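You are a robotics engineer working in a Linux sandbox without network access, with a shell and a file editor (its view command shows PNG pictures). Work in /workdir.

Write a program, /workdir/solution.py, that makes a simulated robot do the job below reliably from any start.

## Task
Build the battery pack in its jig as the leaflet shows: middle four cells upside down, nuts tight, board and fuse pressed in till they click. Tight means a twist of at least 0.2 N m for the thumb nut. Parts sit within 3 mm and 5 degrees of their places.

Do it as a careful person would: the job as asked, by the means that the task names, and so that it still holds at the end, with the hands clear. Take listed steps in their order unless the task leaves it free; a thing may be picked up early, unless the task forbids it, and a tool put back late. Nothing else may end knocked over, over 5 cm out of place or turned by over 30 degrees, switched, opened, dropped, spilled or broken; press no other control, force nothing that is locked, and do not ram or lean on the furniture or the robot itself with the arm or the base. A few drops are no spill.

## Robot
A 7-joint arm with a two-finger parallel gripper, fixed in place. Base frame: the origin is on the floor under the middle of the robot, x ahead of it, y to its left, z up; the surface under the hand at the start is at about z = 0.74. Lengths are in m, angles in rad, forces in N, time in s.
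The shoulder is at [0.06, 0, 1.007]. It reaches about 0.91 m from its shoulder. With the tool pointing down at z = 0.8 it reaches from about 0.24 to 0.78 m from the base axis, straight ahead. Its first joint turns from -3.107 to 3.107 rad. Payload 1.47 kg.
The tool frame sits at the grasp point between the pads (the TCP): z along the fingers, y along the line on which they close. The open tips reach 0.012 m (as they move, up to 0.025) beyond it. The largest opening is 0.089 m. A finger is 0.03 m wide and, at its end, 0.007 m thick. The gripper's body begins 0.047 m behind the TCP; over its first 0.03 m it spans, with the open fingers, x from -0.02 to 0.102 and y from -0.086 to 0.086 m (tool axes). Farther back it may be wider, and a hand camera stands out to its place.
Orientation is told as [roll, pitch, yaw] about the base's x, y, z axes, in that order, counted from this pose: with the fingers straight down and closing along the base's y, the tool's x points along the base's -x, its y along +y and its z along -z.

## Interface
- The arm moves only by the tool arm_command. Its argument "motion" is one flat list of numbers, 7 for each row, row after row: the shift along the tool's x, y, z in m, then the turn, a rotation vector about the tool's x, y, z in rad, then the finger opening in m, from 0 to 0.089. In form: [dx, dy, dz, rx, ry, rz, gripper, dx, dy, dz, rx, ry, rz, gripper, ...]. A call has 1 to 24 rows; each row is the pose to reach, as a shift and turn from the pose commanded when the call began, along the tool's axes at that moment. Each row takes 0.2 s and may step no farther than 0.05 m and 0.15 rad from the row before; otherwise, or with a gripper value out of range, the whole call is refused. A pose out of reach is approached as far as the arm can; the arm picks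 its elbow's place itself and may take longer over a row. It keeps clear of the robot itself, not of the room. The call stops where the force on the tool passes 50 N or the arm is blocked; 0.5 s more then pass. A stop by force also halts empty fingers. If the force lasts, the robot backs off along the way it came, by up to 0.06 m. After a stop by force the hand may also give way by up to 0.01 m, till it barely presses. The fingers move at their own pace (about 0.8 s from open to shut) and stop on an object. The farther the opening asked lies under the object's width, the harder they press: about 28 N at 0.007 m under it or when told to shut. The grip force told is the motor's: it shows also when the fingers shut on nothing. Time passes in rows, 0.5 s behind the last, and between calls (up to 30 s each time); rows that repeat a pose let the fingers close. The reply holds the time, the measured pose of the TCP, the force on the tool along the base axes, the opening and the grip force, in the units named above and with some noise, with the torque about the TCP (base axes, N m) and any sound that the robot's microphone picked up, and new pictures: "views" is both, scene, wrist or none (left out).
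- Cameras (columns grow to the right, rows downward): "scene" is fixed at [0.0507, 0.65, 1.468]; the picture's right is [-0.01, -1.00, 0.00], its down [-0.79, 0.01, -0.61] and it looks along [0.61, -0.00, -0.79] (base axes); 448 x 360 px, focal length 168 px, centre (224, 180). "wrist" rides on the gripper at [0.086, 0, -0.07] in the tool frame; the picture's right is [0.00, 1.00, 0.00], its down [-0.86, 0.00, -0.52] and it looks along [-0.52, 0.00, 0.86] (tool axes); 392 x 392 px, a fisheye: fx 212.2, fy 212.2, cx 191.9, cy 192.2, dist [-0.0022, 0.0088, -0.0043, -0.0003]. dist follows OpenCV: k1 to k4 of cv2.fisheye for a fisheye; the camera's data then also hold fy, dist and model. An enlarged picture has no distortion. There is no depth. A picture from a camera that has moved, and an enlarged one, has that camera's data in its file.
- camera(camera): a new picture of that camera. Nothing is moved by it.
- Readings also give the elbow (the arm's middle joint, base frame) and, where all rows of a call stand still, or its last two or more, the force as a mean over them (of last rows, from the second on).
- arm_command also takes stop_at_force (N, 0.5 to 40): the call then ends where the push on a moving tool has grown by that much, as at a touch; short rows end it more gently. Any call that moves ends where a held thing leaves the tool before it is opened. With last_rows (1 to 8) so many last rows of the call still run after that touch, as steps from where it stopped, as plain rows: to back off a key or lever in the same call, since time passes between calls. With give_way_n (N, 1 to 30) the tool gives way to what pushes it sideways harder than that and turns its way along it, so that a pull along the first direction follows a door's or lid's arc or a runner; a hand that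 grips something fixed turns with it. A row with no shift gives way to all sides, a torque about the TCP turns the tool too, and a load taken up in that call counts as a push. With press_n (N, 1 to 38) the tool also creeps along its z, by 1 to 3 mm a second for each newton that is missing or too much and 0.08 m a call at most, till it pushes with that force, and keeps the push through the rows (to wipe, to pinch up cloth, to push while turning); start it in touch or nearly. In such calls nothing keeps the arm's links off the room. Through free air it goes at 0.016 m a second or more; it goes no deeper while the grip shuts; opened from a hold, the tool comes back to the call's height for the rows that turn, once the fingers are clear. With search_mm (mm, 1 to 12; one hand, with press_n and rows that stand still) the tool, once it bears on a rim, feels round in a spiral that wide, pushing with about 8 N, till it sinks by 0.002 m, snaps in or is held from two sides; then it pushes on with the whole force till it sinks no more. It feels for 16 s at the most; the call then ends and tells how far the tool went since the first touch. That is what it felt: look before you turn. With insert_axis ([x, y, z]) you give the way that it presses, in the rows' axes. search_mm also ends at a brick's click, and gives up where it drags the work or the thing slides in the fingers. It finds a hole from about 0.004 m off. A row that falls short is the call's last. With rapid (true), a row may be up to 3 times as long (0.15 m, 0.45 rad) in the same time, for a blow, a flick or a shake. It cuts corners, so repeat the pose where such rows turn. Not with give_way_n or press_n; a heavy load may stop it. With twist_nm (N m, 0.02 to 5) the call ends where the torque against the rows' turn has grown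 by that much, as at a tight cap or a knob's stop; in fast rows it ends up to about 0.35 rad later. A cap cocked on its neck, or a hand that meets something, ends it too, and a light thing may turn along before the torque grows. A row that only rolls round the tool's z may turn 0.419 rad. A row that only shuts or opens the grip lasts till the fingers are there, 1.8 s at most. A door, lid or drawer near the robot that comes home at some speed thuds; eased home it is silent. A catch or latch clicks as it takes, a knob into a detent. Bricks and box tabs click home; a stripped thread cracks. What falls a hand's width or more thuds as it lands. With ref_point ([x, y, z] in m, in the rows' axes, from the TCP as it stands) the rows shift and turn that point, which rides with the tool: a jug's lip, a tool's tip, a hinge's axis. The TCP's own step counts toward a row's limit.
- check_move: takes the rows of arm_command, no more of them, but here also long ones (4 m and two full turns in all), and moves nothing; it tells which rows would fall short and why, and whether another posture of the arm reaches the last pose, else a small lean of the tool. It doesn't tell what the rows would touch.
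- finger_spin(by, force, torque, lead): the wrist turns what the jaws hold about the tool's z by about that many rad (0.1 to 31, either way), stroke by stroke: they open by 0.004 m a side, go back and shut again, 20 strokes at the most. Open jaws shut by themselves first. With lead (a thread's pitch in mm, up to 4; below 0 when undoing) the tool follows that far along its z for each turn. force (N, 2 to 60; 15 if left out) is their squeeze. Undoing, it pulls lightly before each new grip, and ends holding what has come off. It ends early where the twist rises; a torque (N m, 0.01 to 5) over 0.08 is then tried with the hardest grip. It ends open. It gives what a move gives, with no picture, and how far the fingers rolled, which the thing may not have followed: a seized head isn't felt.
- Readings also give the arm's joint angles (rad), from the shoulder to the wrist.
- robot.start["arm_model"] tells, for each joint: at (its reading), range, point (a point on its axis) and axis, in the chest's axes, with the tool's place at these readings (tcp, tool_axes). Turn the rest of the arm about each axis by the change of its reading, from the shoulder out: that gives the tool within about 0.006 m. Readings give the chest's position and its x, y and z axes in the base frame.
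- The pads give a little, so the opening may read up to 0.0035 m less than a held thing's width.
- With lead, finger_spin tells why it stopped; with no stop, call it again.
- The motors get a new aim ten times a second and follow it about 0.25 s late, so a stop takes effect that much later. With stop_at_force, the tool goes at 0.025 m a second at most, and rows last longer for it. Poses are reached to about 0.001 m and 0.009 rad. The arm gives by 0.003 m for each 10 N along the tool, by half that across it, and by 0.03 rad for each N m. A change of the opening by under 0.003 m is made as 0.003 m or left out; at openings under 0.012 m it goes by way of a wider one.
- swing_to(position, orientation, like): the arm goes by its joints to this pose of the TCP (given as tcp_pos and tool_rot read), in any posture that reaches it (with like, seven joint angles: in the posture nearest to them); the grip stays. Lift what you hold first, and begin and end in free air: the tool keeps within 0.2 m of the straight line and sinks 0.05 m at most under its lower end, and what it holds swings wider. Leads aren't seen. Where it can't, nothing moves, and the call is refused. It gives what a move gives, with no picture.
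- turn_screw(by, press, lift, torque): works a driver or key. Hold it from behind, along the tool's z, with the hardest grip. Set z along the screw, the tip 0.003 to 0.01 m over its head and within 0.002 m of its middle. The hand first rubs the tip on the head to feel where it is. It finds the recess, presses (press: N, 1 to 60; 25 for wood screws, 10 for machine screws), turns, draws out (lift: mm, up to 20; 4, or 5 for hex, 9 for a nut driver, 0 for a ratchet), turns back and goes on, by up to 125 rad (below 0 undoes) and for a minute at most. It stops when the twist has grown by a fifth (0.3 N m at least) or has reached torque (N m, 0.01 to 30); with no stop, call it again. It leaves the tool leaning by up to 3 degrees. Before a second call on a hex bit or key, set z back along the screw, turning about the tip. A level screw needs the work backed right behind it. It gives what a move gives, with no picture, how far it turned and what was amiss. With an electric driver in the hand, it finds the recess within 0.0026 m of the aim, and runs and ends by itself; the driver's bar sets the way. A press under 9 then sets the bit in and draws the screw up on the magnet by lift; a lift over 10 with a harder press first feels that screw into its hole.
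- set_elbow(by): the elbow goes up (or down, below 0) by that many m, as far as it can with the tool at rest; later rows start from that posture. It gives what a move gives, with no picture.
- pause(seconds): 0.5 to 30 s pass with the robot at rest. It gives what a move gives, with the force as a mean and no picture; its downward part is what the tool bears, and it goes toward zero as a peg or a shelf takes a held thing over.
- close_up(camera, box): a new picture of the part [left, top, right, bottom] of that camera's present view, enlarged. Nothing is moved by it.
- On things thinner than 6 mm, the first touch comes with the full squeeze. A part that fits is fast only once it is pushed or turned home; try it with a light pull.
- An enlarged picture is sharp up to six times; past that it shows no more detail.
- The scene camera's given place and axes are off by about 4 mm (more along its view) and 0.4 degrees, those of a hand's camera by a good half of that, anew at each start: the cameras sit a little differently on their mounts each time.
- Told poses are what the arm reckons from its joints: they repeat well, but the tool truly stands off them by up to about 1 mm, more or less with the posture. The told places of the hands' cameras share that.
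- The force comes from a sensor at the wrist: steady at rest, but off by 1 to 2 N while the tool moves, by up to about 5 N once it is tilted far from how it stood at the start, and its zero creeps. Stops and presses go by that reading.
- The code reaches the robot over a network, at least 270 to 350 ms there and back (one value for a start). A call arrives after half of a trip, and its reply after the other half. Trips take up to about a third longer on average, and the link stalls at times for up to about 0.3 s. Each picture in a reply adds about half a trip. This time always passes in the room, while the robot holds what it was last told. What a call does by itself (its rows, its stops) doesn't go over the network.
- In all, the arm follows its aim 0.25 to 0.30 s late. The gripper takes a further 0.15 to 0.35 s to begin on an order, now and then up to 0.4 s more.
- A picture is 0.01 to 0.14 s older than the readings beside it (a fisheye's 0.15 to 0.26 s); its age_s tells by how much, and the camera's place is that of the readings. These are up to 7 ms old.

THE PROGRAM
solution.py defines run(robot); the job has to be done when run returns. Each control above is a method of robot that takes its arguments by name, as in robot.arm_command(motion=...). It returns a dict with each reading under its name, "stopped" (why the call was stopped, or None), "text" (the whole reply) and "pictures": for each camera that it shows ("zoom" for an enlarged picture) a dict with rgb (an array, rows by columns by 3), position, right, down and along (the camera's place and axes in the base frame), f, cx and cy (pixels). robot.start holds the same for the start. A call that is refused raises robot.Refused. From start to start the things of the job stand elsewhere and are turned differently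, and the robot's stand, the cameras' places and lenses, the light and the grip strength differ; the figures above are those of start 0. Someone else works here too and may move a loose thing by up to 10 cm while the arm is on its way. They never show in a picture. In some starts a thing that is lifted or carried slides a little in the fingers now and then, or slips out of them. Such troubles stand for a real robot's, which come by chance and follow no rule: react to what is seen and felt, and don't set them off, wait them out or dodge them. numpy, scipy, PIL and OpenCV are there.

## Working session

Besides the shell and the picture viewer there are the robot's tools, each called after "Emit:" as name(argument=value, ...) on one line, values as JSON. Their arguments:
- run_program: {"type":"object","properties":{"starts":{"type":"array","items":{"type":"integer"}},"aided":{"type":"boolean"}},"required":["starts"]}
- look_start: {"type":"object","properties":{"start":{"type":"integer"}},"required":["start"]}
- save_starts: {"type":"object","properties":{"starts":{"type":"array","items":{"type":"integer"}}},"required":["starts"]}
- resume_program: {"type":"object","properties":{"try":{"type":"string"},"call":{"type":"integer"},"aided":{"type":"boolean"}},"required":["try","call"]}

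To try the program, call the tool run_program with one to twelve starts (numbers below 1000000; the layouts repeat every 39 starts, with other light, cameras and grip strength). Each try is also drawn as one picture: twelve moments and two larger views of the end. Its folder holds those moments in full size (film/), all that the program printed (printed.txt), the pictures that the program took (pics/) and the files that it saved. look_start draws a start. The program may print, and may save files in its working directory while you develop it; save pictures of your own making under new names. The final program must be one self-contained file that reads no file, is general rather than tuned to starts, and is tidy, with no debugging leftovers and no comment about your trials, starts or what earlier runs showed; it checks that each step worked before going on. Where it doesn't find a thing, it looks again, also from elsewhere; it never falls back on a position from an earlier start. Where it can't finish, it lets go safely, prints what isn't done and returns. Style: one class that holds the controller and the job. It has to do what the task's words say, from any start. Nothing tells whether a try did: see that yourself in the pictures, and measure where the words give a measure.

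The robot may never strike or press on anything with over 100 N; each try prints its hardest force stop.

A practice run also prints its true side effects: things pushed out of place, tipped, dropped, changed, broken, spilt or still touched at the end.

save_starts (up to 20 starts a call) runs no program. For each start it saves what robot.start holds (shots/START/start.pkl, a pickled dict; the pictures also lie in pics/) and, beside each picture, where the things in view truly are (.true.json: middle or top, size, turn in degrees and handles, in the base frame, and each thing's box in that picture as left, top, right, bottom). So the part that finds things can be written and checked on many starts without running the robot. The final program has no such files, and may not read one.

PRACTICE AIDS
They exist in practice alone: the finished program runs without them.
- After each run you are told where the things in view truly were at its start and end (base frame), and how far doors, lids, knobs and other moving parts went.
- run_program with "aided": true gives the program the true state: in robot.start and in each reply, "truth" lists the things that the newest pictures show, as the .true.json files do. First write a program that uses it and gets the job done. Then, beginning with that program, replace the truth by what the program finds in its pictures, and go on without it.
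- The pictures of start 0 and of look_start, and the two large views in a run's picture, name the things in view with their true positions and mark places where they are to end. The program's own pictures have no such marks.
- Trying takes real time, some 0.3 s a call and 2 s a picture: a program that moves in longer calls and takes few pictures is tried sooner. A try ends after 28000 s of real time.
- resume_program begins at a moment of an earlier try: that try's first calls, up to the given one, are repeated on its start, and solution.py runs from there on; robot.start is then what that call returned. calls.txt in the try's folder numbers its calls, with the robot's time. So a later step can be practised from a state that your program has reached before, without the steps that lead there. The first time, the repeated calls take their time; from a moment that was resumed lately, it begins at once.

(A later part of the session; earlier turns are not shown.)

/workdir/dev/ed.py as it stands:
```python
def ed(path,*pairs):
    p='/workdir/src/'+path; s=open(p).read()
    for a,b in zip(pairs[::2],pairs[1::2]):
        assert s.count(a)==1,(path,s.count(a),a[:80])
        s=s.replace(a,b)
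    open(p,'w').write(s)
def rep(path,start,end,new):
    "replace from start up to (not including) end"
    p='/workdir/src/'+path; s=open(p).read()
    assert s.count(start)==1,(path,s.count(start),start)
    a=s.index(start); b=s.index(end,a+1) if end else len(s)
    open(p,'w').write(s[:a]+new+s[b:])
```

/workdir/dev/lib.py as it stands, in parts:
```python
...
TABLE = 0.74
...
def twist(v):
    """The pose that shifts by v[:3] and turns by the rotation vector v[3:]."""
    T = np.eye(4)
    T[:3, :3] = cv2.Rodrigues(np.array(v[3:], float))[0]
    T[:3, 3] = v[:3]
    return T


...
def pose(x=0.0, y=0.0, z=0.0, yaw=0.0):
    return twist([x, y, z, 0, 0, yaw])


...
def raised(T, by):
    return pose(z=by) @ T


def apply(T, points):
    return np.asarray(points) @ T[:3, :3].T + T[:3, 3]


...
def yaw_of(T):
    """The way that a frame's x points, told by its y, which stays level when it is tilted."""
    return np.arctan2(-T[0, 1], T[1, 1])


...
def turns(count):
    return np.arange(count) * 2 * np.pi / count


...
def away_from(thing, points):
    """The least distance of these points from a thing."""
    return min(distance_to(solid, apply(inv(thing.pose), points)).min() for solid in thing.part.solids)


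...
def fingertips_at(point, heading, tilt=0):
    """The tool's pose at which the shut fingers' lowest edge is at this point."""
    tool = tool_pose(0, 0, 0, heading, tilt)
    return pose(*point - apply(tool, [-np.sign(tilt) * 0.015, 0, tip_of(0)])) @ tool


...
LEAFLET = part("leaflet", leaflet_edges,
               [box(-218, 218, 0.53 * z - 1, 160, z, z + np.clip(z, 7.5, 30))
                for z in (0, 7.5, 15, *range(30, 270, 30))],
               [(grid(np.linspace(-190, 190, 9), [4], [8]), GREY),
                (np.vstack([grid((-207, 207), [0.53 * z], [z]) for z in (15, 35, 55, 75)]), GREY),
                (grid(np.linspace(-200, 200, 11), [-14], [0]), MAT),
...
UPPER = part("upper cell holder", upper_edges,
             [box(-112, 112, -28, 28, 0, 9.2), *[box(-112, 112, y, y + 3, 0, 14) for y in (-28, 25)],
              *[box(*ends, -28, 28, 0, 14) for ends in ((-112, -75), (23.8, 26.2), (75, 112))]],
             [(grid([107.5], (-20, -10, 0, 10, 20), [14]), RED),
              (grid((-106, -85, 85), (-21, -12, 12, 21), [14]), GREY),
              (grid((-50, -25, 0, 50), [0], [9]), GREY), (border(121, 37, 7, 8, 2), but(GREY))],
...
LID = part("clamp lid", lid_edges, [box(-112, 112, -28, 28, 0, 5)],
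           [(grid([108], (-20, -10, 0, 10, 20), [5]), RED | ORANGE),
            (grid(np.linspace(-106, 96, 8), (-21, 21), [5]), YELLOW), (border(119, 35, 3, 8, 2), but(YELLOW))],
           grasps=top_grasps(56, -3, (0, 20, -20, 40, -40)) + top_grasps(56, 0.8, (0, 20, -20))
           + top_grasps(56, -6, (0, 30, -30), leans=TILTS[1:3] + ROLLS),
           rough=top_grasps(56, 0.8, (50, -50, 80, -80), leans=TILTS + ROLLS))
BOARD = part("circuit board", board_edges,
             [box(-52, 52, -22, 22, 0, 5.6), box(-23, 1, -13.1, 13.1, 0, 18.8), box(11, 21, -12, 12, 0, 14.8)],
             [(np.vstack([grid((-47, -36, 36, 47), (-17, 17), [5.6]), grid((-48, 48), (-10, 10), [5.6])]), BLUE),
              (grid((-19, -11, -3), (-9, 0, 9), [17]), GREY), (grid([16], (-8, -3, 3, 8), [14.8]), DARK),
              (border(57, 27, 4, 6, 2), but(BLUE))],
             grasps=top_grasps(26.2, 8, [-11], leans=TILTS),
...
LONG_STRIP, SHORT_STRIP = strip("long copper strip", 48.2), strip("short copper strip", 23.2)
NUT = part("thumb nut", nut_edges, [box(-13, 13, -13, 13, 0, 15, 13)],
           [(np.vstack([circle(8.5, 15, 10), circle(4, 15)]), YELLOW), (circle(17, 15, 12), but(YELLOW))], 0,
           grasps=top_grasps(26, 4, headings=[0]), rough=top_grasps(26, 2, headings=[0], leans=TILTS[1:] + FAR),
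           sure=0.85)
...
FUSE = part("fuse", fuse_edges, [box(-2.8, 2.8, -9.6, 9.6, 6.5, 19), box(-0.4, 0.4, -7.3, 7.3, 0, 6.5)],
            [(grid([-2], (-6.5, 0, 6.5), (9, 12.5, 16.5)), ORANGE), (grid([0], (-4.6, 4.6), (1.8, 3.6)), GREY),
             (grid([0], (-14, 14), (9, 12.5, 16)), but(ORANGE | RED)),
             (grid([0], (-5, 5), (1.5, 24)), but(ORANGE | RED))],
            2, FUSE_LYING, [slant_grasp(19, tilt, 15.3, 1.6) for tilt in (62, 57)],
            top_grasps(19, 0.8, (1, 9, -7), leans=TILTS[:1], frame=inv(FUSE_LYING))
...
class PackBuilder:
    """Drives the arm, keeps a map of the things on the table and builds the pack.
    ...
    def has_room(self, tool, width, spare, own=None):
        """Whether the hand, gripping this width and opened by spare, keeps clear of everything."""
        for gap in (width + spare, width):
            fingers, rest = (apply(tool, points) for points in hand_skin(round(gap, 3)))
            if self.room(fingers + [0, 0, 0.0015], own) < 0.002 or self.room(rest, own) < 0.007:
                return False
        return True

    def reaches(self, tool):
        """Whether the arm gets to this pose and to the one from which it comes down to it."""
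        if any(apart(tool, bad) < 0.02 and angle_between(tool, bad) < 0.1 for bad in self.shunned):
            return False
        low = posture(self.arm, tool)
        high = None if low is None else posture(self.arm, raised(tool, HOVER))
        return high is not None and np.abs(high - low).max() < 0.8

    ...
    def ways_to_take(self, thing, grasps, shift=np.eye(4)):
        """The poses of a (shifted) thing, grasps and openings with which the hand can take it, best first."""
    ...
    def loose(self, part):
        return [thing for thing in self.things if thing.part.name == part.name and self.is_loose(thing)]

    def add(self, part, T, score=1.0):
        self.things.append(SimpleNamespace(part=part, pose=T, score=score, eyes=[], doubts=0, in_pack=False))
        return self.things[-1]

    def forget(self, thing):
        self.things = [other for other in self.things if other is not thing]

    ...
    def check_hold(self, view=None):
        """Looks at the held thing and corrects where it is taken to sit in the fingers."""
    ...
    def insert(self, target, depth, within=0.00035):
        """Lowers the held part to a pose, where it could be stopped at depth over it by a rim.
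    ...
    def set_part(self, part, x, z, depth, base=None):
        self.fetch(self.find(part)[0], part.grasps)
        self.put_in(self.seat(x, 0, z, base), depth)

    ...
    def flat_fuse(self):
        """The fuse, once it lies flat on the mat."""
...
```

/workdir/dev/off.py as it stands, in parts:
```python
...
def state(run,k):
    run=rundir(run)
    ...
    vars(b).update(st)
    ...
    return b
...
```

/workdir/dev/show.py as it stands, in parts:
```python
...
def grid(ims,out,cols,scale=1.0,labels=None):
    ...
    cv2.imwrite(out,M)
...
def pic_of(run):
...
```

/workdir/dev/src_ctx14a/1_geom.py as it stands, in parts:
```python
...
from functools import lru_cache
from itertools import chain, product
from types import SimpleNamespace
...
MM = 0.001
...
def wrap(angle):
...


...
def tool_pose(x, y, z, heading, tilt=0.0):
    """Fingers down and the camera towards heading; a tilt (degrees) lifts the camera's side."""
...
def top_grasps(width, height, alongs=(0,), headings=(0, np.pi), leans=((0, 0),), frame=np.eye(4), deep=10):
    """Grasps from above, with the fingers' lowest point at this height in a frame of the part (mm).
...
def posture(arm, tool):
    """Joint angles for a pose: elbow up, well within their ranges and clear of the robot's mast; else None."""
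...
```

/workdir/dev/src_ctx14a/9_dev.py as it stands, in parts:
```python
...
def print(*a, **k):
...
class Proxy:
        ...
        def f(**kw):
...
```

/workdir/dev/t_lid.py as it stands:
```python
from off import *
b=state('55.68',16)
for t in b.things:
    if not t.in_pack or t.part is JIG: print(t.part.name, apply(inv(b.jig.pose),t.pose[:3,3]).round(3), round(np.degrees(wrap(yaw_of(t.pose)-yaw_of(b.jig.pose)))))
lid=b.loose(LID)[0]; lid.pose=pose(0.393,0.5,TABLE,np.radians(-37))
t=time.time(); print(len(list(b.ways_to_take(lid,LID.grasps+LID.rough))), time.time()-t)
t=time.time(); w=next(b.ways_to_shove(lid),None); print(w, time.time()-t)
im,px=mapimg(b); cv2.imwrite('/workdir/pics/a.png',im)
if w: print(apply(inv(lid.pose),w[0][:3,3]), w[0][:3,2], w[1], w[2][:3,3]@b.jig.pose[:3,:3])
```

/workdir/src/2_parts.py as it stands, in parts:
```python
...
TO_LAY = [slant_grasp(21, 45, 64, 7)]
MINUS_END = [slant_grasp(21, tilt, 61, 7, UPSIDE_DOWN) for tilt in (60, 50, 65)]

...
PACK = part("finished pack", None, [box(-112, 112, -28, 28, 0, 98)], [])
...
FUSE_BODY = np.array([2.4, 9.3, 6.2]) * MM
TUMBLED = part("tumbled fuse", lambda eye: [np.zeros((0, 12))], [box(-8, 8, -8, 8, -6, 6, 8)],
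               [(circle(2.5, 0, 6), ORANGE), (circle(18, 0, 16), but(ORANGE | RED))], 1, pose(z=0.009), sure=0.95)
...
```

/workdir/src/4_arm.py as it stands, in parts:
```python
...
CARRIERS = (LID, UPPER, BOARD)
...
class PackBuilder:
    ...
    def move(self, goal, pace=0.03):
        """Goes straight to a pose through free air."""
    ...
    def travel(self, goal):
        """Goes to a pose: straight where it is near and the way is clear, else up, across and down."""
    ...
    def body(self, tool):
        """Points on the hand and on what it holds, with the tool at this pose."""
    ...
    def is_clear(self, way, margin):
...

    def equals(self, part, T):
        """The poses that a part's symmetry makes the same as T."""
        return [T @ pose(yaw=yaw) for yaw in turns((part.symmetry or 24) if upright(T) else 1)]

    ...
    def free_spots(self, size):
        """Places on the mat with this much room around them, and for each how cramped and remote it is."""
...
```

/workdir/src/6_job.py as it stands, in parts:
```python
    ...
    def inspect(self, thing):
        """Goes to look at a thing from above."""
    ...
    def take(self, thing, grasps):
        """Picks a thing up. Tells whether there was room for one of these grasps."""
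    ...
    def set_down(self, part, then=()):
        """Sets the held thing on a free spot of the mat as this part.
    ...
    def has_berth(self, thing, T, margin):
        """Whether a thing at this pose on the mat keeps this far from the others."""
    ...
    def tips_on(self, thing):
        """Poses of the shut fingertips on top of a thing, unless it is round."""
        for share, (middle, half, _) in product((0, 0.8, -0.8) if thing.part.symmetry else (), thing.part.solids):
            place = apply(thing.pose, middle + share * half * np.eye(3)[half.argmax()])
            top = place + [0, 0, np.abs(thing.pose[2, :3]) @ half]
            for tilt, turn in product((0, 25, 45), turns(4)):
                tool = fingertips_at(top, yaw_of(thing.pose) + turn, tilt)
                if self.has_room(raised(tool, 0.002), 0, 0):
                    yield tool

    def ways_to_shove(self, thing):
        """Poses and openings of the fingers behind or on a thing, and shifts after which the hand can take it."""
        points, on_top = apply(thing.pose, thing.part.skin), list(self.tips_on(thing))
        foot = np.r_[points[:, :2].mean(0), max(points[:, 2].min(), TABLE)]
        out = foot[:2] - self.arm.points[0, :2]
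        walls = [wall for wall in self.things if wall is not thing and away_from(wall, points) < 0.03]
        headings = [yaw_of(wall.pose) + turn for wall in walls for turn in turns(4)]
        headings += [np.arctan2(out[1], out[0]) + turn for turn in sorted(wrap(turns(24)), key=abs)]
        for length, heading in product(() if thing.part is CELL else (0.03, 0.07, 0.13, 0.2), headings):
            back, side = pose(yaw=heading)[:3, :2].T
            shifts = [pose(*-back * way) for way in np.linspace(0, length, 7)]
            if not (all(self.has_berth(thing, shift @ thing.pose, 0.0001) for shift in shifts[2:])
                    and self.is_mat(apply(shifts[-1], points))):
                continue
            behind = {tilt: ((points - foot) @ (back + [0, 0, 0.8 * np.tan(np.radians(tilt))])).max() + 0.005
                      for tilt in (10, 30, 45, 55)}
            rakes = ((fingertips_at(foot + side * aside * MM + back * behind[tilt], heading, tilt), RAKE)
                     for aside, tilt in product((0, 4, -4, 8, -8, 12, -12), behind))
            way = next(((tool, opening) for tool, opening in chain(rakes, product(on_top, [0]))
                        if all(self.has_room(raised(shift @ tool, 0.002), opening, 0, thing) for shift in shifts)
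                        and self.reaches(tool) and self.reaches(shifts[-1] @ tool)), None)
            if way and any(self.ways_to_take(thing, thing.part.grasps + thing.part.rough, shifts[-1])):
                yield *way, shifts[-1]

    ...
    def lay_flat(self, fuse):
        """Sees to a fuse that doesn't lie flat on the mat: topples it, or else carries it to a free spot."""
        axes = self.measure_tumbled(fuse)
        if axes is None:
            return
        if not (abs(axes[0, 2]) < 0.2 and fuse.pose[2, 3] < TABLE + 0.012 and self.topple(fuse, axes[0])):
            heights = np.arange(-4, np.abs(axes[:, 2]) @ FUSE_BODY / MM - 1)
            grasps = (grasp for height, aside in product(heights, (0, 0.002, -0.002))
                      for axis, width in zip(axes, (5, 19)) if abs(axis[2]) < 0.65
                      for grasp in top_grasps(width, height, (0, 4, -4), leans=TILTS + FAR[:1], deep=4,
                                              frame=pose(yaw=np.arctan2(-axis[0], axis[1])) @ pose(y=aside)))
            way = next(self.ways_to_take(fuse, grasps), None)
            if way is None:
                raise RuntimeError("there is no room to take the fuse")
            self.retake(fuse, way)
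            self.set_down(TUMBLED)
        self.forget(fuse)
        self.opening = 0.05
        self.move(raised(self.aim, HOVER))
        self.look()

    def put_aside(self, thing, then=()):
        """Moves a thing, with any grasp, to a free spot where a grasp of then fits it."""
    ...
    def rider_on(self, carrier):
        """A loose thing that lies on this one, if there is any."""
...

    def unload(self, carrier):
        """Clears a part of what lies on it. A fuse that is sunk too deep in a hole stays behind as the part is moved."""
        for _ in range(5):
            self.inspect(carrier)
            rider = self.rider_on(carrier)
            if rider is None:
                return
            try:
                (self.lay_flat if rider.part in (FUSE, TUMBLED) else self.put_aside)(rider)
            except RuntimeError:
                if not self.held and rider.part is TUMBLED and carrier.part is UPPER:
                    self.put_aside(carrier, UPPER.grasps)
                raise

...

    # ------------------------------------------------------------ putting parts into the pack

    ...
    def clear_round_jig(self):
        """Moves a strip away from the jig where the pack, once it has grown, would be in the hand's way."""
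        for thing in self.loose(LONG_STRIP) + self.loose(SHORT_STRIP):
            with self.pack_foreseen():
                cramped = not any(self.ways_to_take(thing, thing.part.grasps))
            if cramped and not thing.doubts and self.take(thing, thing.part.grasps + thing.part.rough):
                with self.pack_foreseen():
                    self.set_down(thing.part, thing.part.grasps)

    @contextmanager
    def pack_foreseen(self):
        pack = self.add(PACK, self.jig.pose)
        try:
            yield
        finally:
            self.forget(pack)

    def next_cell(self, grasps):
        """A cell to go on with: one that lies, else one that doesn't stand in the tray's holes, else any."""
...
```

View /workdir/pics/a.png

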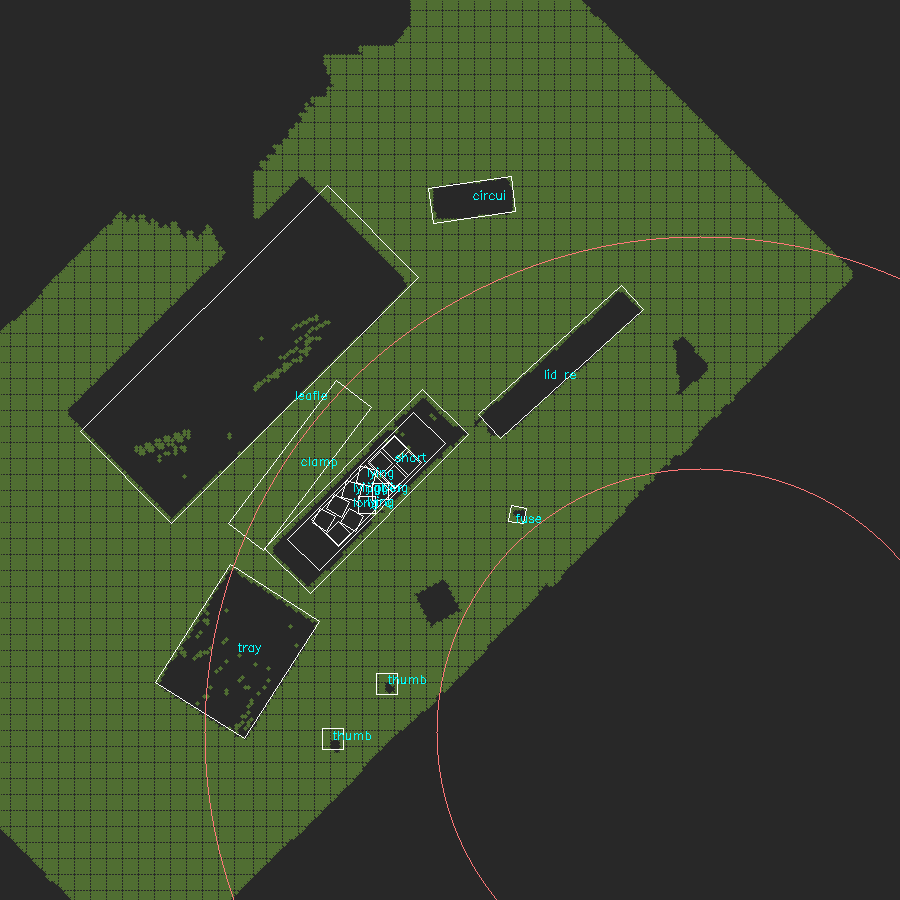

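```bash
cd /workdir/dev && cat > e.py <<'EOF'
from ed import *
ed('6_job.py', "self.has_berth(thing, shift @ thing.pose, 0.0001) for shift in shifts[2:])", "self.has_berth(thing, shift @ thing.pose, -0.002) for shift in shifts[2:])",
 "product((0, 25, 45), turns(4))", "product((0, 12, 25, 45), turns(4))",
 "walls = [wall for wall in self.things if wall is not thing and away_from(wall, points) < 0.03]", "walls = [wall for wall in self.things if wall is not thing and away_from(wall, points) < 0.03] + [thing]")
EOF
python3 e.py && cd .. && ./build.sh lib && cd dev && python3 t_lid.py | tail -8; cat > t_lid3.py <<'EOF'
"random drops of flat parts round the jig: can they be taken or shoved?"
from off import *
import collections
rng=np.random.default_rng(int(sys.argv[1]))
runs=['55.%d'%s for s in (59,60,61,62,64,65,67,68,160)]
for part,step in ((LID,16),(UPPER,13),(LONG_STRIP,14),(SHORT_STRIP,15),(BOARD,20),(FUSE,21)):
    res=collections.Counter()
    while sum(res.values())<12:
        run=runs[rng.integers(len(runs))]
        try: b=state(run,step); th=b.loose(part)[0]
        except Exception: continue
        x,y,yaw=rng.uniform(-0.2,0.2),rng.uniform(-0.13,0.14),rng.uniform(-np.pi,np.pi)
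        if part in (LID,UPPER): yaw=rng.normal(0,0.3)+np.pi*rng.integers(2)
        p=apply(b.jig.pose,[x,y,0]); th.pose=pose(p[0],p[1],TABLE,yaw_of(b.jig.pose)+yaw)@part.rest
        if not b.has_berth(th,th.pose,0.0001): continue
        t=time.time()
        if any(b.ways_to_take(th,part.grasps+part.rough)): r='take'
        else:
            w=next(b.ways_to_shove(th),None); r='none' if w is None else 'rake' if w[1] else 'drag'
            if r=='none': print('  ',run,part.name,round(x,3),round(y,3),round(np.degrees(yaw)),'%.0fs'%(time.time()-t))
        res[r]+=1
    print(part.name,dict(res),flush=True)
EOF
(timeout 560 python3 t_lid3.py 1 > /tmp/a1.txt &) ; timeout 560 python3 t_lid3.py 2; cat /tmp/a1.txt
```

```text
2386 solution.py
(array([[-0.698,  0.706, -0.123,  0.309],
       [ 0.695,  0.708,  0.123,  0.601],
       [ 0.174,  0.   , -0.985,  0.766],
       [ 0.   ,  0.   ,  0.   ,  1.   ]]), 0.012, array([[ 1.   ,  0.   ,  0.   ,  0.142],
       [ 0.   ,  1.   ,  0.   , -0.141],
       [ 0.   ,  0.   ,  1.   , -0.   ],
       [ 0.   ,  0.   ,  0.   ,  1.   ]])) 49.88114261627197
[-0.128  0.03   0.026] [-0.123  0.123 -0.985] 0.012 [ 0.2 -0.   0. ]
clamp lid {'rake': 4, 'drag': 2, 'take': 6}
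upper cell holder {'take': 10, 'drag': 1, 'rake': 1}
long copper strip {'take': 12}
short copper strip {'take': 12}
circuit board {'take': 11, 'drag': 1}
   55.67 fuse -0.007 0.103 -115 8s
   55.61 fuse 0.055 0.065 -26 3s
fuse {'take': 8, 'drag': 2, 'none': 2}
clamp lid {'take': 11, 'rake': 1}
upper cell holder {'take': 12}
long copper strip {'take': 12}
short copper strip {'take': 11, 'drag': 1}
circuit board {'take': 11, 'drag': 1}
   55.65 fuse -0.023 0.062 -64 5s
fuse {'take': 9, 'none': 1, 'rake': 1, 'drag': 1}
```

```bash
cd /workdir/dev && cat > e.py <<'EOF'
from ed import *
ed('6_job.py', "tool = fingertips_at(top, yaw_of(thing.pose) + turn, tilt)", "tool = fingertips_at(top, yaw_of(self.jig.pose) + turn, tilt)",
 "chain(rakes, product(on_top, [0]))", "chain(product(on_top, [0]), rakes)")
EOF
python3 e.py && cd .. && ./build.sh lib && cd dev && python3 t_lid.py | tail -6; sed -i 's/for part,step in .*/for part,step in eval(sys.argv[2]):/; s/<12:/<int(sys.argv[3]):/' t_lid3.py
(timeout 500 python3 t_lid3.py 1 "((FUSE,21),(BOARD,20))" 30 > /tmp/a1.txt &) ; timeout 500 python3 t_lid3.py 2 "((NUT,17),(LID,16),(LYING_CELL,8))[:2]" 24; sleep 20; cat /tmp/a1.txt
```

```text
2386 solution.py
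       [ 0.208,  0.   , -0.978,  0.772],
       [ 0.   ,  0.   ,  0.   ,  1.   ]]), 0, array([[ 1.   ,  0.   ,  0.   ,  0.142],
       [ 0.   ,  1.   ,  0.   , -0.141],
       [ 0.   ,  0.   ,  1.   , -0.   ],
       [ 0.   ,  0.   ,  0.   ,  1.   ]])) 53.47298717498779
[0.001 0.01  0.032] [ 0.147  0.147 -0.978] 0 [ 0.2 -0.   0. ]
   55.61 thumb nut -0.081 0.09 -147 4s
   55.62 thumb nut 0.024 0.063 -111 5s
   55.62 thumb nut -0.056 0.058 -149 4s
   55.67 thumb nut -0.003 0.117 85 5s
thumb nut {'none': 4, 'take': 20}
clamp lid {'take': 17, 'drag': 7}
   55.160 fuse -0.141 0.091 66 7s
   55.160 fuse 0.058 0.064 121 3s
   55.61 fuse -0.048 0.066 55 3s
   55.160 fuse -0.097 0.076 71 4s
   55.61 fuse 0.002 0.082 -74 5s
   55.61 fuse 0.05 0.057 8 4s
   55.61 fuse 0.042 0.088 47 4s
fuse {'take': 17, 'drag': 6, 'none': 7}
   55.160 circuit board -0.08 0.09 -12 9s
circuit board {'take': 28, 'none': 1, 'drag': 1}
```

```bash
cd /workdir/dev && cat > t_lid2.py <<'EOF'
from off import *
for run,part,step,x,y,yaw in (('55.61',FUSE,21,0.002,0.082,-74),('55.160',FUSE,21,-0.141,0.091,66),('55.160',FUSE,21,0.058,0.064,121),('55.61',NUT,17,-0.081,0.09,0),('55.67',NUT,17,-0.003,0.117,0),('55.62',NUT,17,0.024,0.063,0)):
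  b=state(run,step); th=b.loose(part)[0]
  p=apply(b.jig.pose,[x,y,0]); th.pose=pose(p[0],p[1],TABLE,yaw_of(b.jig.pose)+np.radians(yaw))@part.rest
  lf=b.loose(LEAFLET)[0]
  print(run,part.name,x,y,'leaflet',apply(inv(b.jig.pose),lf.pose[:3,3]).round(3),'radius',norm(p[:2]-[0.06,0]).round(3))
  for turn in range(4):
    row=[]
    for tilt in (-25,-12,0,12,25,45):
      for roll in (0,-10,-20,10,20):
        tool=fingertips_at(p*[1,1,0]+[0,0,TABLE+0.005],yaw_of(b.jig.pose)+turn*np.pi/2,tilt)
        tip=tool@pose(z=0.024); tool=tip@twist([0,0,0,np.radians(roll),0,0])@inv(tip)@tool
        if b.has_room(raised(tool,0.004),0,0,th): row.append((tilt,roll,'' if b.reaches(tool) else 'far',('w' if b.has_room(raised(tool,0.004),0.026,0.007,th) else '')))
    print('   ',turn*90,' '.join('%d/%d%s%s'%r for r in row))
EOF
python3 t_lid2.py
```

```text
55.61 fuse 0.002 0.082 leaflet [-0.098  0.115 -0.009] radius 0.591
    0 
    90 
    180 
    270 
55.160 fuse -0.141 0.091 leaflet [ 0.067  0.097 -0.008] radius 0.703
    0 12/0w 25/0farw 25/10w 45/0far 45/-10farw 45/10w
    90 
    180 -25/0farw -25/-10w -12/0w
    270 -12/10 -12/20 0/10far 0/20far 12/10far 12/20far
55.160 fuse 0.058 0.064 leaflet [ 0.067  0.097 -0.008] radius 0.684
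    0 
    90 
    180 
    270 
55.61 thumb nut -0.081 0.09 leaflet [-0.098  0.115 -0.009] radius 0.602
    0 
    90 
    180 
    270 12/0farw
55.67 thumb nut -0.003 0.117 leaflet [-0.054  0.142 -0.009] radius 0.725
    0 -25/10 -12/10 0/10 12/10 25/10
    90 25/0
    180 -25/-10 -12/-10 0/-10 12/-10 25/-10
    270 12/0farw 12/-10farw 12/10farw
55.62 thumb nut 0.024 0.063 leaflet [ 0.024  0.169 -0.01 ] radius 0.571
    0 -25/-20 -12/-20 0/-20 12/-20 25/-20 45/-20
    90 
    180 -25/20 -12/20 0/20 12/20 25/20
    270 
```

```bash
cd /workdir && cat dev/h12.py
```

```text
_put = PackBuilder.way_in
DONE = {}
def drop(self):
    opening = self.opening
    held, self.held = self.held, None
    self.grip(self.grasp.width + 0.006)
    self.held = held
    self.grip(opening)
def way_in(self, target, most=0.02):
    part = self.held.part
    rng = np.random.default_rng(int(abs(self.jig.pose[0, 3]) * 1e7) + self.robot.n)
    n = sum(t.in_pack for t in self.things)
    if part in (CELL, LYING_CELL) and n not in DONE:
        DONE[n] = 1
        T = _put(self, target, most)[0]
        mode = rng.choice(['side', 'side', 'tray', 'tray', 'pocket'])
        height = rng.uniform(0.085, 0.12)
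        if mode == 'side':
            place = apply(self.jig.pose, [rng.uniform(-0.12, 0.12), rng.choice([-1, 1]) * rng.uniform(0.025, 0.06), 0])
        elif mode == 'tray':
            place = apply(self.loose(TRAY)[0].pose, [rng.uniform(-0.09, 0.09), rng.uniform(-0.07, 0.07), 0])
        else:
            place = T[:3, 3] + rng.normal(0, 0.002, 3)
        T = pose(*place[:2], T[2, 3], rng.uniform(-0.3, 0.3)) @ pose(*-T[:3, 3]) @ T
        tool = T @ self.grasp.tool
        tool = raised(tool, TABLE + height - self.body(tool)[:, 2].min())
        if self.reaches(tool) and self.is_clear([tool], 0.004):
            self.travel(tool)
            print(' DROP', self.robot.n, mode, n, round(height, 3))
            drop(self)
    return _put(self, target, most)
PackBuilder.way_in = way_in
hook = None
_print = print
def print(*a, **k):
    s = ' '.join(map(str, a))
    _print((' ' if 'slipped out' in s else '') + s)
```

```bash
cd /workdir && ./mk.py --skip "tuple(range(1,13))+tuple(range(14,21))"
```

```text
ok 2382
```

Emit:
run_program(starts=[24,63,102,141], aided=true)

```text
start 24: the program ran to its end; ended at 872 s after 439 calls; force stops 0; side effects: none; picture: runs/058_start24/film.png
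truly, at the start (base frame, m): round cell middle [0.11, 0.615, 0.779], turned -124.0 degrees; round cell middle [0.135, 0.581, 0.779], turned -77.0 degrees; round cell middle [0.16, 0.547, 0.779], turned -30.0 degrees; round cell middle [0.185, 0.514, 0.779], turned -123.0 degrees; round cell middle [0.144, 0.64, 0.779], turned -76.0 degrees; round cell middle [0.169, 0.606, 0.779], turned -29.0 degrees; round cell middle [0.194, 0.572, 0.779], turned -122.0 degrees; round cell middle [0.219, 0.539, 0.779], turned -75.0 degrees; round cell middle [0.178, 0.665, 0.779], turned -28.0 degrees; round cell middle [0.203, 0.631, 0.779], turned -121.0 degrees; round cell middle [0.228, 0.597, 0.779], turned -74.0 degrees; round cell middle [0.228, 0.421, 0.775], turned -68.0 degrees; upper cell holder middle [0.486, 0.06, 0.747], turned 129.0 degrees; long copper strip middle [0.296, 0.273, 0.75], turned -55.0 degrees; short copper strip middle [0.35, 0.163, 0.75], turned 109.0 degrees; clamp lid middle [0.557, 0.17, 0.76], turned -45.0 degrees
truly, at the end (base frame, m): round cell middle [0.11, 0.615, 0.779], turned -124.0 degrees; round cell middle [0.135, 0.581, 0.779], turned -77.0 degrees; round cell middle [0.16, 0.547, 0.779], turned -30.0 degrees; round cell middle [0.185, 0.514, 0.779], turned -123.0 degrees; round cell middle [0.144, 0.64, 0.779], turned -76.0 degrees; round cell middle [0.169, 0.606, 0.779], turned -29.0 degrees; round cell middle [0.194, 0.572, 0.779], turned -122.0 degrees; round cell middle [0.219, 0.539, 0.779], turned -75.0 degrees; round cell middle [0.178, 0.665, 0.779], turned -28.0 degrees; round cell middle [0.203, 0.631, 0.779], turned -121.0 degrees; round cell middle [0.228, 0.597, 0.779], turned -74.0 degrees; round cell middle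 [0.228, 0.421, 0.775], turned -68.0 degrees; upper cell holder middle [0.387, 0.532, 0.747], turned 135.0 degrees; long copper strip middle [0.296, 0.273, 0.75], turned -55.0 degrees; short copper strip middle [0.35, 0.163, 0.75], turned 109.0 degrees; clamp lid middle [0.557, 0.17, 0.76], turned -45.0 degrees
[99] upper cell holder: the fingers didn't close on the tumbled fuse
[155] upper cell holder: the fingers didn't close on the tumbled fuse
[210] upper cell holder: the fingers didn't close on the tumbled fuse
[265] upper cell holder: the fingers didn't close on the tumbled fuse
[320] upper cell holder: the fingers didn't close on the tumbled fuse
[375] upper cell holder: the fingers didn't close on the tumbled fuse
[430] upper cell holder: the fingers didn't close on the tumbled fuse
[439] == end call 439 t 870.9 cpu 110

start 63: the program crashed; ended at 252 s after 135 calls; force stops 0; side effects: none; picture: runs/058_start63/film.png
truly, at the start (base frame, m): round cell middle [0.11, 0.615, 0.779], turned -124.0 degrees; round cell middle [0.135, 0.581, 0.779], turned -77.0 degrees; round cell middle [0.16, 0.547, 0.779], turned -30.0 degrees; round cell middle [0.185, 0.514, 0.779], turned -123.0 degrees; round cell middle [0.144, 0.64, 0.779], turned -76.0 degrees; round cell middle [0.169, 0.606, 0.779], turned -29.0 degrees; round cell middle [0.194, 0.572, 0.779], turned -122.0 degrees; round cell middle [0.219, 0.539, 0.779], turned -75.0 degrees; round cell middle [0.178, 0.665, 0.779], turned -28.0 degrees; round cell middle [0.203, 0.631, 0.779], turned -121.0 degrees; round cell middle [0.228, 0.597, 0.779], turned -74.0 degrees; round cell middle [0.228, 0.421, 0.775], turned -68.0 degrees; upper cell holder middle [0.486,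 0.06, 0.747], turned 129.0 degrees; long copper strip middle [0.296, 0.273, 0.75], turned -55.0 degrees; short copper strip middle [0.35, 0.163, 0.75], turned 109.0 degrees; clamp lid middle [0.557, 0.17, 0.76], turned -45.0 degrees
truly, at the end (base frame, m): round cell middle [0.11, 0.615, 0.779], turned -124.0 degrees; round cell middle [0.135, 0.581, 0.779], turned -77.0 degrees; round cell middle [0.16, 0.547, 0.779], turned -30.0 degrees; round cell middle [0.185, 0.514, 0.779], turned -123.0 degrees; round cell middle [0.144, 0.64, 0.779], turned -76.0 degrees; round cell middle [0.169, 0.606, 0.779], turned -29.0 degrees; round cell middle [0.194, 0.572, 0.779], turned -122.0 degrees; round cell middle [0.219, 0.539, 0.779], turned -75.0 degrees; round cell middle [0.178, 0.665, 0.779], turned -28.0 degrees; round cell middle [0.203, 0.631, 0.779], turned -121.0 degrees; round cell middle [0.228, 0.597, 0.779], turned -74.0 degrees; round cell middle [0.228, 0.421, 0.775], turned -68.0 degrees; upper cell holder middle [0.396, 0.382, 0.819], turned -45.0 degrees; long copper strip middle [0.296, 0.273, 0.75], turned -55.0 degrees; short copper strip middle [0.35, 0.163, 0.75], turned 109.0 degrees; clamp lid middle [0.557, 0.17, 0.76], turned -45.0 degrees
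[99] upper cell holder: the fingers didn't close on the tumbled fuse
Traceback (most recent call last):
  File "solution.py", line 2374, in run
    if b.build(steps[k:k + 1]):
       ~~~~~~~^^^^^^^^^^^^^^^^
  File "solution.py", line 2232, in build
    step(*arguments)
    ~~~~^^^^^^^^^^^^
  File "solution.py", line 2179, in set_fuse
    seat = self.seat(16, 0, 91.6, BOARD)
  File "solution.py", line 1894, in seat
    T = self.placed(base).pose if base else self.jig.pose
        ^^^^^^^^^^^^^^^^^^^^^^
AttributeError: 'NoneType' object has no attribute 'pose'

start 102: the program crashed; ended at 252 s after 136 calls; force stops 0; side effects: none; picture: runs/058_start102/film.png
truly, at the start (base frame, m): round cell middle [0.11, 0.615, 0.779], turned -124.0 degrees; round cell middle [0.135, 0.581, 0.779], turned -77.0 degrees; round cell middle [0.16, 0.547, 0.779], turned -30.0 degrees; round cell middle [0.185, 0.514, 0.779], turned -123.0 degrees; round cell middle [0.144, 0.64, 0.779], turned -76.0 degrees; round cell middle [0.169, 0.606, 0.779], turned -29.0 degrees; round cell middle [0.194, 0.572, 0.779], turned -122.0 degrees; round cell middle [0.219, 0.539, 0.779], turned -75.0 degrees; round cell middle [0.178, 0.665, 0.779], turned -28.0 degrees; round cell middle [0.203, 0.631, 0.779], turned -121.0 degrees; round cell middle [0.228, 0.597, 0.779], turned -74.0 degrees; round cell middle [0.228, 0.421, 0.775], turned -68.0 degrees; upper cell holder middle [0.486, 0.06, 0.747], turned 129.0 degrees; long copper strip middle [0.296, 0.273, 0.75], turned -55.0 degrees; short copper strip middle [0.35, 0.163, 0.75], turned 109.0 degrees; clamp lid middle [0.557, 0.17, 0.76], turned -45.0 degrees
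truly, at the end (base frame, m): round cell middle [0.11, 0.615, 0.779], turned -124.0 degrees; round cell middle [0.135, 0.581, 0.779], turned -77.0 degrees; round cell middle [0.16, 0.547, 0.779], turned -30.0 degrees; round cell middle [0.185, 0.514, 0.779], turned -123.0 degrees; round cell middle [0.144, 0.64, 0.779], turned -76.0 degrees; round cell middle [0.169, 0.606, 0.779], turned -29.0 degrees; round cell middle [0.194, 0.572, 0.779], turned -122.0 degrees; round cell middle [0.219, 0.539, 0.779], turned -75.0 degrees; round cell middle [0.178, 0.665, 0.779], turned -28.0 degrees; round cell middle [0.203, 0.631, 0.779], turned -121.0 degrees; round cell middle [0.228, 0.597, 0.779], turned -74.0 degrees; round cell middle [0.228, 0.421, 0.775], turned -68.0 degrees; upper cell holder middle [0.395, 0.382, 0.819], turned -45.0 degrees; long copper strip middle [0.296, 0.273, 0.75], turned -55.0 degrees; short copper strip middle [0.35, 0.163, 0.75], turned 109.0 degrees; clamp lid middle [0.557, 0.17, 0.76], turned -45.0 degrees
[99] upper cell holder: the fingers didn't close on the tumbled fuse
Traceback (most recent call last):
  File "solution.py", line 2374, in run
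    if b.build(steps[k:k + 1]):
       ~~~~~~~^^^^^^^^^^^^^^^^
  File "solution.py", line 2232, in build
    step(*arguments)
    ~~~~^^^^^^^^^^^^
  File "solution.py", line 2179, in set_fuse
    seat = self.seat(16, 0, 91.6, BOARD)
  File "solution.py", line 1894, in seat
    T = self.placed(base).pose if base else self.jig.pose
        ^^^^^^^^^^^^^^^^^^^^^^
AttributeError: 'NoneType' object has no attribute 'pose'

start 141: the program crashed; ended at 475 s after 249 calls; force stops 0; side effects: none; picture: runs/058_start141/film.png
truly, at the start (base frame, m): round cell middle [0.11, 0.615, 0.779], turned -124.0 degrees; round cell middle [0.135, 0.581, 0.779], turned -77.0 degrees; round cell middle [0.16, 0.547, 0.779], turned -30.0 degrees; round cell middle [0.185, 0.514, 0.779], turned -123.0 degrees; round cell middle [0.144, 0.64, 0.779], turned -76.0 degrees; round cell middle [0.169, 0.606, 0.779], turned -29.0 degrees; round cell middle [0.194, 0.572, 0.779], turned -122.0 degrees; round cell middle [0.219, 0.539, 0.779], turned -75.0 degrees; round cell middle [0.178, 0.665, 0.779], turned -28.0 degrees; round cell middle [0.203, 0.631, 0.779], turned -121.0 degrees; round cell middle [0.228, 0.597, 0.779], turned -74.0 degrees; round cell middle [0.228, 0.421, 0.775], turned -68.0 degrees; upper cell holder middle [0.486, 0.06, 0.747], turned 129.0 degrees; long copper strip middle [0.296, 0.273, 0.75], turned -55.0 degrees; short copper strip middle [0.35, 0.163, 0.75], turned 109.0 degrees; clamp lid middle [0.557, 0.17, 0.76], turned -45.0 degrees
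truly, at the end (base frame, m): round cell middle [0.11, 0.615, 0.779], turned -124.0 degrees; round cell middle [0.135, 0.581, 0.779], turned -77.0 degrees; round cell middle [0.16, 0.547, 0.779], turned -30.0 degrees; round cell middle [0.185, 0.514, 0.779], turned -123.0 degrees; round cell middle [0.144, 0.64, 0.779], turned -76.0 degrees; round cell middle [0.169, 0.606, 0.779], turned -29.0 degrees; round cell middle [0.194, 0.572, 0.779], turned -122.0 degrees; round cell middle [0.219, 0.539, 0.779], turned -75.0 degrees; round cell middle [0.178, 0.665, 0.779], turned -28.0 degrees; round cell middle [0.203, 0.631, 0.779], turned -121.0 degrees; round cell middle [0.228, 0.597, 0.779], turned -74.0 degrees; round cell middle [0.228, 0.421, 0.775], turned -68.0 degrees; upper cell holder middle [0.396, 0.381, 0.819], turned -45.0 degrees; long copper strip middle [0.296, 0.273, 0.75], turned -55.0 degrees; short copper strip middle [0.35, 0.163, 0.75], turned 109.0 degrees; clamp lid middle [0.557, 0.17, 0.76], turned -45.0 degrees
[99] upper cell holder: the fingers didn't close on the tumbled fuse
[154] upper cell holder: the fingers didn't close on the tumbled fuse
[209] upper cell holder: the fingers didn't close on the tumbled fuse
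Traceback (most recent call last):
  File "solution.py", line 2374, in run
    if b.build(steps[k:k + 1]):
       ~~~~~~~^^^^^^^^^^^^^^^^
  File "solution.py", line 2232, in build
    step(*arguments)
    ~~~~^^^^^^^^^^^^
  File "solution.py", line 2179, in set_fuse
    seat = self.seat(16, 0, 91.6, BOARD)
  File "solution.py", line 1894, in seat
    T = self.placed(base).pose if base else self.jig.pose
        ^^^^^^^^^^^^^^^^^^^^^^
AttributeError: 'NoneType' object has no attribute 'pose'
```

```bash
cd /workdir && grep -h "tumbled [0-9]" runs/058_start{24,141}/dbg.txt | cut -c1-150; python3 - <<'EOF'
import sys,glob,cv2,re; sys.path.insert(0,'dev')
from show import grid,pic_of
fs=[]
for r in ('24','141'):
    run='/workdir/runs/058_start'+r; P=pic_of(run)
    ns=[int(m) for m in re.findall(r'tumbled (\d+) \[',open(run+'/dbg.txt').read())]
    fs+=[P[n] for n in ns[:4]]+[P[n-5] for n in ns[1:3] if n-5 in P]
grid([cv2.resize(cv2.imread(f),(784,784))[...,::-1] for f in fs],'pics/a.png',4,0.45,[f.split('/')[-3][-3:]+f.split('/')[-1] for f in fs])
EOF
```

```text
   tumbled 71 [[0.12, 0.588, 0.8, 0.53], [0.135, -0.808, 0.574, 0.018], [0.984, 0.039, -0.176, 0.753]] 0.00021637701905399158
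   tumbled 127 [[0.647, 0.507, -0.57, 0.426], [-0.094, -0.688, -0.719, 0.529], [-0.757, 0.519, -0.397, 0.751]] 0.0003424779029267397
   tumbled 182 [[0.535, 0.5, -0.681, 0.51], [0.008, -0.809, -0.587, 0.053], [-0.845, 0.309, -0.437, 0.75]] 0.00036623715660063605
   tumbled 237 [[-0.506, 0.67, 0.543, 0.441], [-0.008, -0.634, 0.774, 0.497], [0.863, 0.387, 0.326, 0.751]] 0.0003818826439361616
   tumbled 292 [[0.483, 0.544, -0.686, 0.511], [0.149, -0.824, -0.547, 0.053], [-0.863, 0.162, -0.479, 0.751]] 0.0003580899888430255
   tumbled 347 [[0.338, 0.692, -0.638, 0.44], [-0.073, -0.656, -0.751, 0.497], [-0.938, 0.3, -0.171, 0.751]] 0.00037348937925480444
   tumbled 402 [[0.483, 0.544, -0.686, 0.51], [0.149, -0.824, -0.547, 0.052], [-0.863, 0.162, -0.479, 0.751]] 0.0003532566024799113
   tumbled 71 [[0.12, 0.588, 0.8, 0.529], [0.135, -0.808, 0.574, 0.019], [0.984, 0.039, -0.176, 0.753]] 0.00023851308568462323
   tumbled 126 [[-0.187, -0.719, 0.669, 0.408], [-0.231, 0.694, 0.682, 0.546], [-0.955, -0.027, -0.295, 0.753]] 0.00020973372459306484
   tumbled 181 [[-0.238, -0.516, 0.823, 0.493], [-0.191, 0.856, 0.481, 0.069], [-0.952, -0.042, -0.302, 0.753]] 0.00022856558762050764
```

View /workdir/pics/a.png

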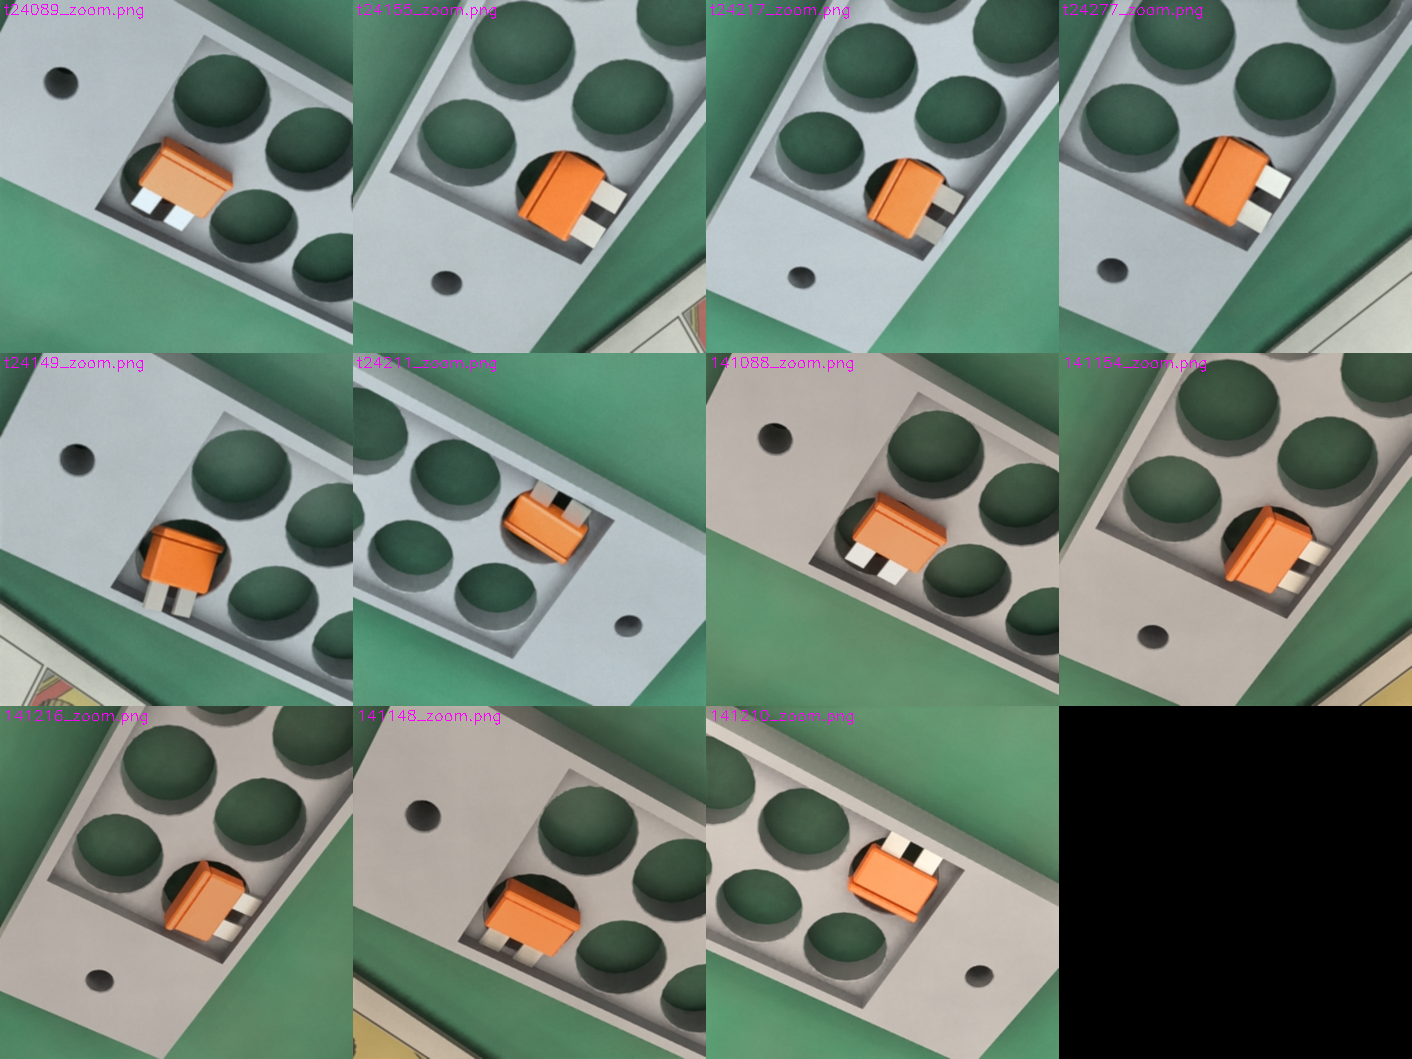

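```bash
cd /workdir/dev && cat > e.py <<'EOF'
from ed import *
rep('6_job.py', '    def unload(self, carrier):', '    # ------------------------------------------------------------ putting parts', '''    def tip_out(self, holder, rider):
        """Tips a thing out of the upper holder, low over a free spot, and sets the holder down elsewhere."""
        self.forget(rider)
        self.pick_up(holder, TO_TIP[int(apply(inv(holder.pose), rider.pose[:3, 3])[0] < 0)])
        spots, cost = self.free_spots(0.06)
        for spot, heading in product(spots[cost.argsort()], turns(12)):
            way = [tool_pose(*spot, TABLE + 0.14, heading, tilt) for tilt in range(50, -71, -10)]
            if self.is_smooth(way) and self.is_clear(way, 0.008):
                self.travel(way[0])
                self.move(way[-1])
                self.move(way[0])
                with self.kept_free(pose(*spot, TABLE, heading)):
                    self.set_down(UPPER, UPPER.grasps)
                return

    def unload(self, carrier):
        """Clears a part of what lies on it."""
        for _ in range(5):
            self.inspect(carrier)
            rider = self.rider_on(carrier)
            if rider is None:
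                return
            try:
                (self.lay_flat if rider.part in (FUSE, TUMBLED) else self.put_aside)(rider)
            except RuntimeError:
                if carrier.part is UPPER and self.rider_on(carrier) is rider:
                    self.tip_out(carrier, rider)
                raise

    def pick_up(self, thing, grasps):
        """Takes a thing with one of these grasps; where none fits, it first moves it to a free spot."""
        if not self.take(thing, grasps):
            self.put_aside(thing, grasps)
            if not self.take(thing, grasps):
                raise RuntimeError(f"there is no room to take the {thing.part.name}")

    def fetch(self, thing, grasps):
        if thing.part in CARRIERS:
            self.unload(thing)
        self.pick_up(thing, grasps)

''')
ed('6_job.py', "np.abs(axes[:, 2]) @ FUSE_BODY / MM - 1)", "np.abs(axes[:, 2]) @ FUSE_BODY / MM - 3)",
'''            with self.pack_foreseen():
                cramped''', '''            with self.kept_free(self.jig.pose):
                cramped''',
'''                with self.pack_foreseen():
                    self.set_down''', '''                with self.kept_free(self.jig.pose):
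                    self.set_down''',
'''    @contextmanager
    def pack_foreseen(self):
        pack = self.add(PACK, self.jig.pose)
        try:
            yield
        finally:
            self.forget(pack)

''', '')
ed('4_arm.py', '''    def equals(self, part, T):''', '''    def is_smooth(self, way):
        """Whether the arm goes through these poses without a jump in its posture."""
        postures = list(takewhile(lambda joints: joints is not None, (posture(self.arm, tool) for tool in way)))
        return len(postures) == len(way) and np.abs(np.diff(postures, axis=0)).max() < 0.35

    @contextmanager
    def kept_free(self, T):
        """Keeps as much room free at this pose as the finished pack takes."""
        pack = self.add(PACK, T)
        try:
            yield
        finally:
            self.forget(pack)

    def equals(self, part, T):''')
ed('1_geom.py', 'from itertools import chain, product', 'from itertools import chain, product, takewhile')
ed('2_parts.py', '''MINUS_END = [''', '''TO_TIP = [top_grasps(56, 1.5, (0, 20, -20), [heading], [(50, 0)]) for heading in (0, np.pi)]
MINUS_END = [''')
EOF
python3 e.py && cd .. && ./build.sh lib && cd dev && cat > t_tip.py <<'EOF'
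from off import *
for run in ('55.63','55.59','55.60','55.61','55.62','55.64','55.65','55.67','55.68','55.160'):
  b=state(run,13); up=b.loose(UPPER)[0]
  out=[]
  for g in TO_TIP:
    t=time.time()
    w=next(b.ways_to_take(up,g),None); out.append(w is not None)
  b.held,b.grasp,b.gap=up,TO_TIP[0][0],0.056
  spots,cost=b.free_spots(0.06); t=time.time(); n=0
  for spot,heading in product(spots[cost.argsort()],turns(12)):
    n+=1
    way=[tool_pose(*spot,TABLE+0.14,heading,tilt) for tilt in range(50,-71,-10)]
    if b.is_smooth(way) and b.is_clear(way,0.008):
        print(run,out,len(spots),n,'%.1fs'%(time.time()-t),spot.round(2),'head',round(np.degrees(wrap(heading-np.arctan2(spot[1],spot[0]-0.06)))),'low',min(b.body(T)[:,2].min() for T in way).round(3), (way[-1]@inv(b.grasp.tool))[:3,2].round(2)); break
  else: print(run,out,len(spots),'none')
EOF
python3 t_tip.py
```

```text
2382 solution.py
55.63 [True, True] 204 136 1.5s [ 0.64 -0.04] head 94 low 0.759 [ 0.    0.87 -0.5 ]Traceback (most recent call last):
  File "/workdir/dev/t_tip.py", line 3, in <module>
    b=state(run,13); up=b.loose(UPPER)[0]
                        ~~~~~~~~~~~~~~^^^
IndexError: list index out of range
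```

```bash
cd /workdir/dev && sed -i "s/'55.59',//" t_tip.py && python3 t_tip.py; cd ..; ./mk.py --skip "tuple(range(1,13))" --last 13 --hook <(cat <<'EOF'
hook = None
_steps = PackBuilder.steps
def steps(self):
    s = _steps(self)
    def more():
        self.set_part(UPPER, 0, 64, 0.030)
        self.fetch(self.flat_fuse(), FUSE.grasps)
        print('fuse in hand', self.check_hold())
    s[13] = ('upper+fuse', more)
    return s
PackBuilder.steps = steps
EOF
)
```

```text
55.63 [True, True] 204 136 1.6s [ 0.64 -0.04] head 94 low 0.759 [ 0.    0.87 -0.5 ]
55.60 [True, True] 72 1 0.0s [0.32 0.36] head -53 low 0.759 [ 0.87 -0.   -0.5 ]
55.61 [True, True] 221 5 0.1s [0.39 0.2 ] head 89 low 0.759 [-0.43  0.75 -0.5 ]
55.62 [True, True] 147 30 0.3s [0.26 0.37] head 88 low 0.759 [-0.75  0.43 -0.5 ]
55.64 [True, True] 116 1 0.0s [0.37 0.37] head -50 low 0.759 [ 0.87 -0.   -0.5 ]
55.65 [True, True] 104 24 0.3s [0.04 0.58] head -122 low 0.759 [ 0.75 -0.43 -0.5 ]
55.67 [True, True] 49 1 0.0s [0.1  0.56] head -86 low 0.759 [ 0.87 -0.   -0.5 ]
55.68 [True, True] 171 40 0.4s [0.66 0.02] head 88 low 0.759 [ 0.    0.87 -0.5 ]
55.160 [True, True] 118 1 0.0s [0.18 0.53] head -77 low 0.759 [ 0.87 -0.   -0.5 ]
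ok 2421
```

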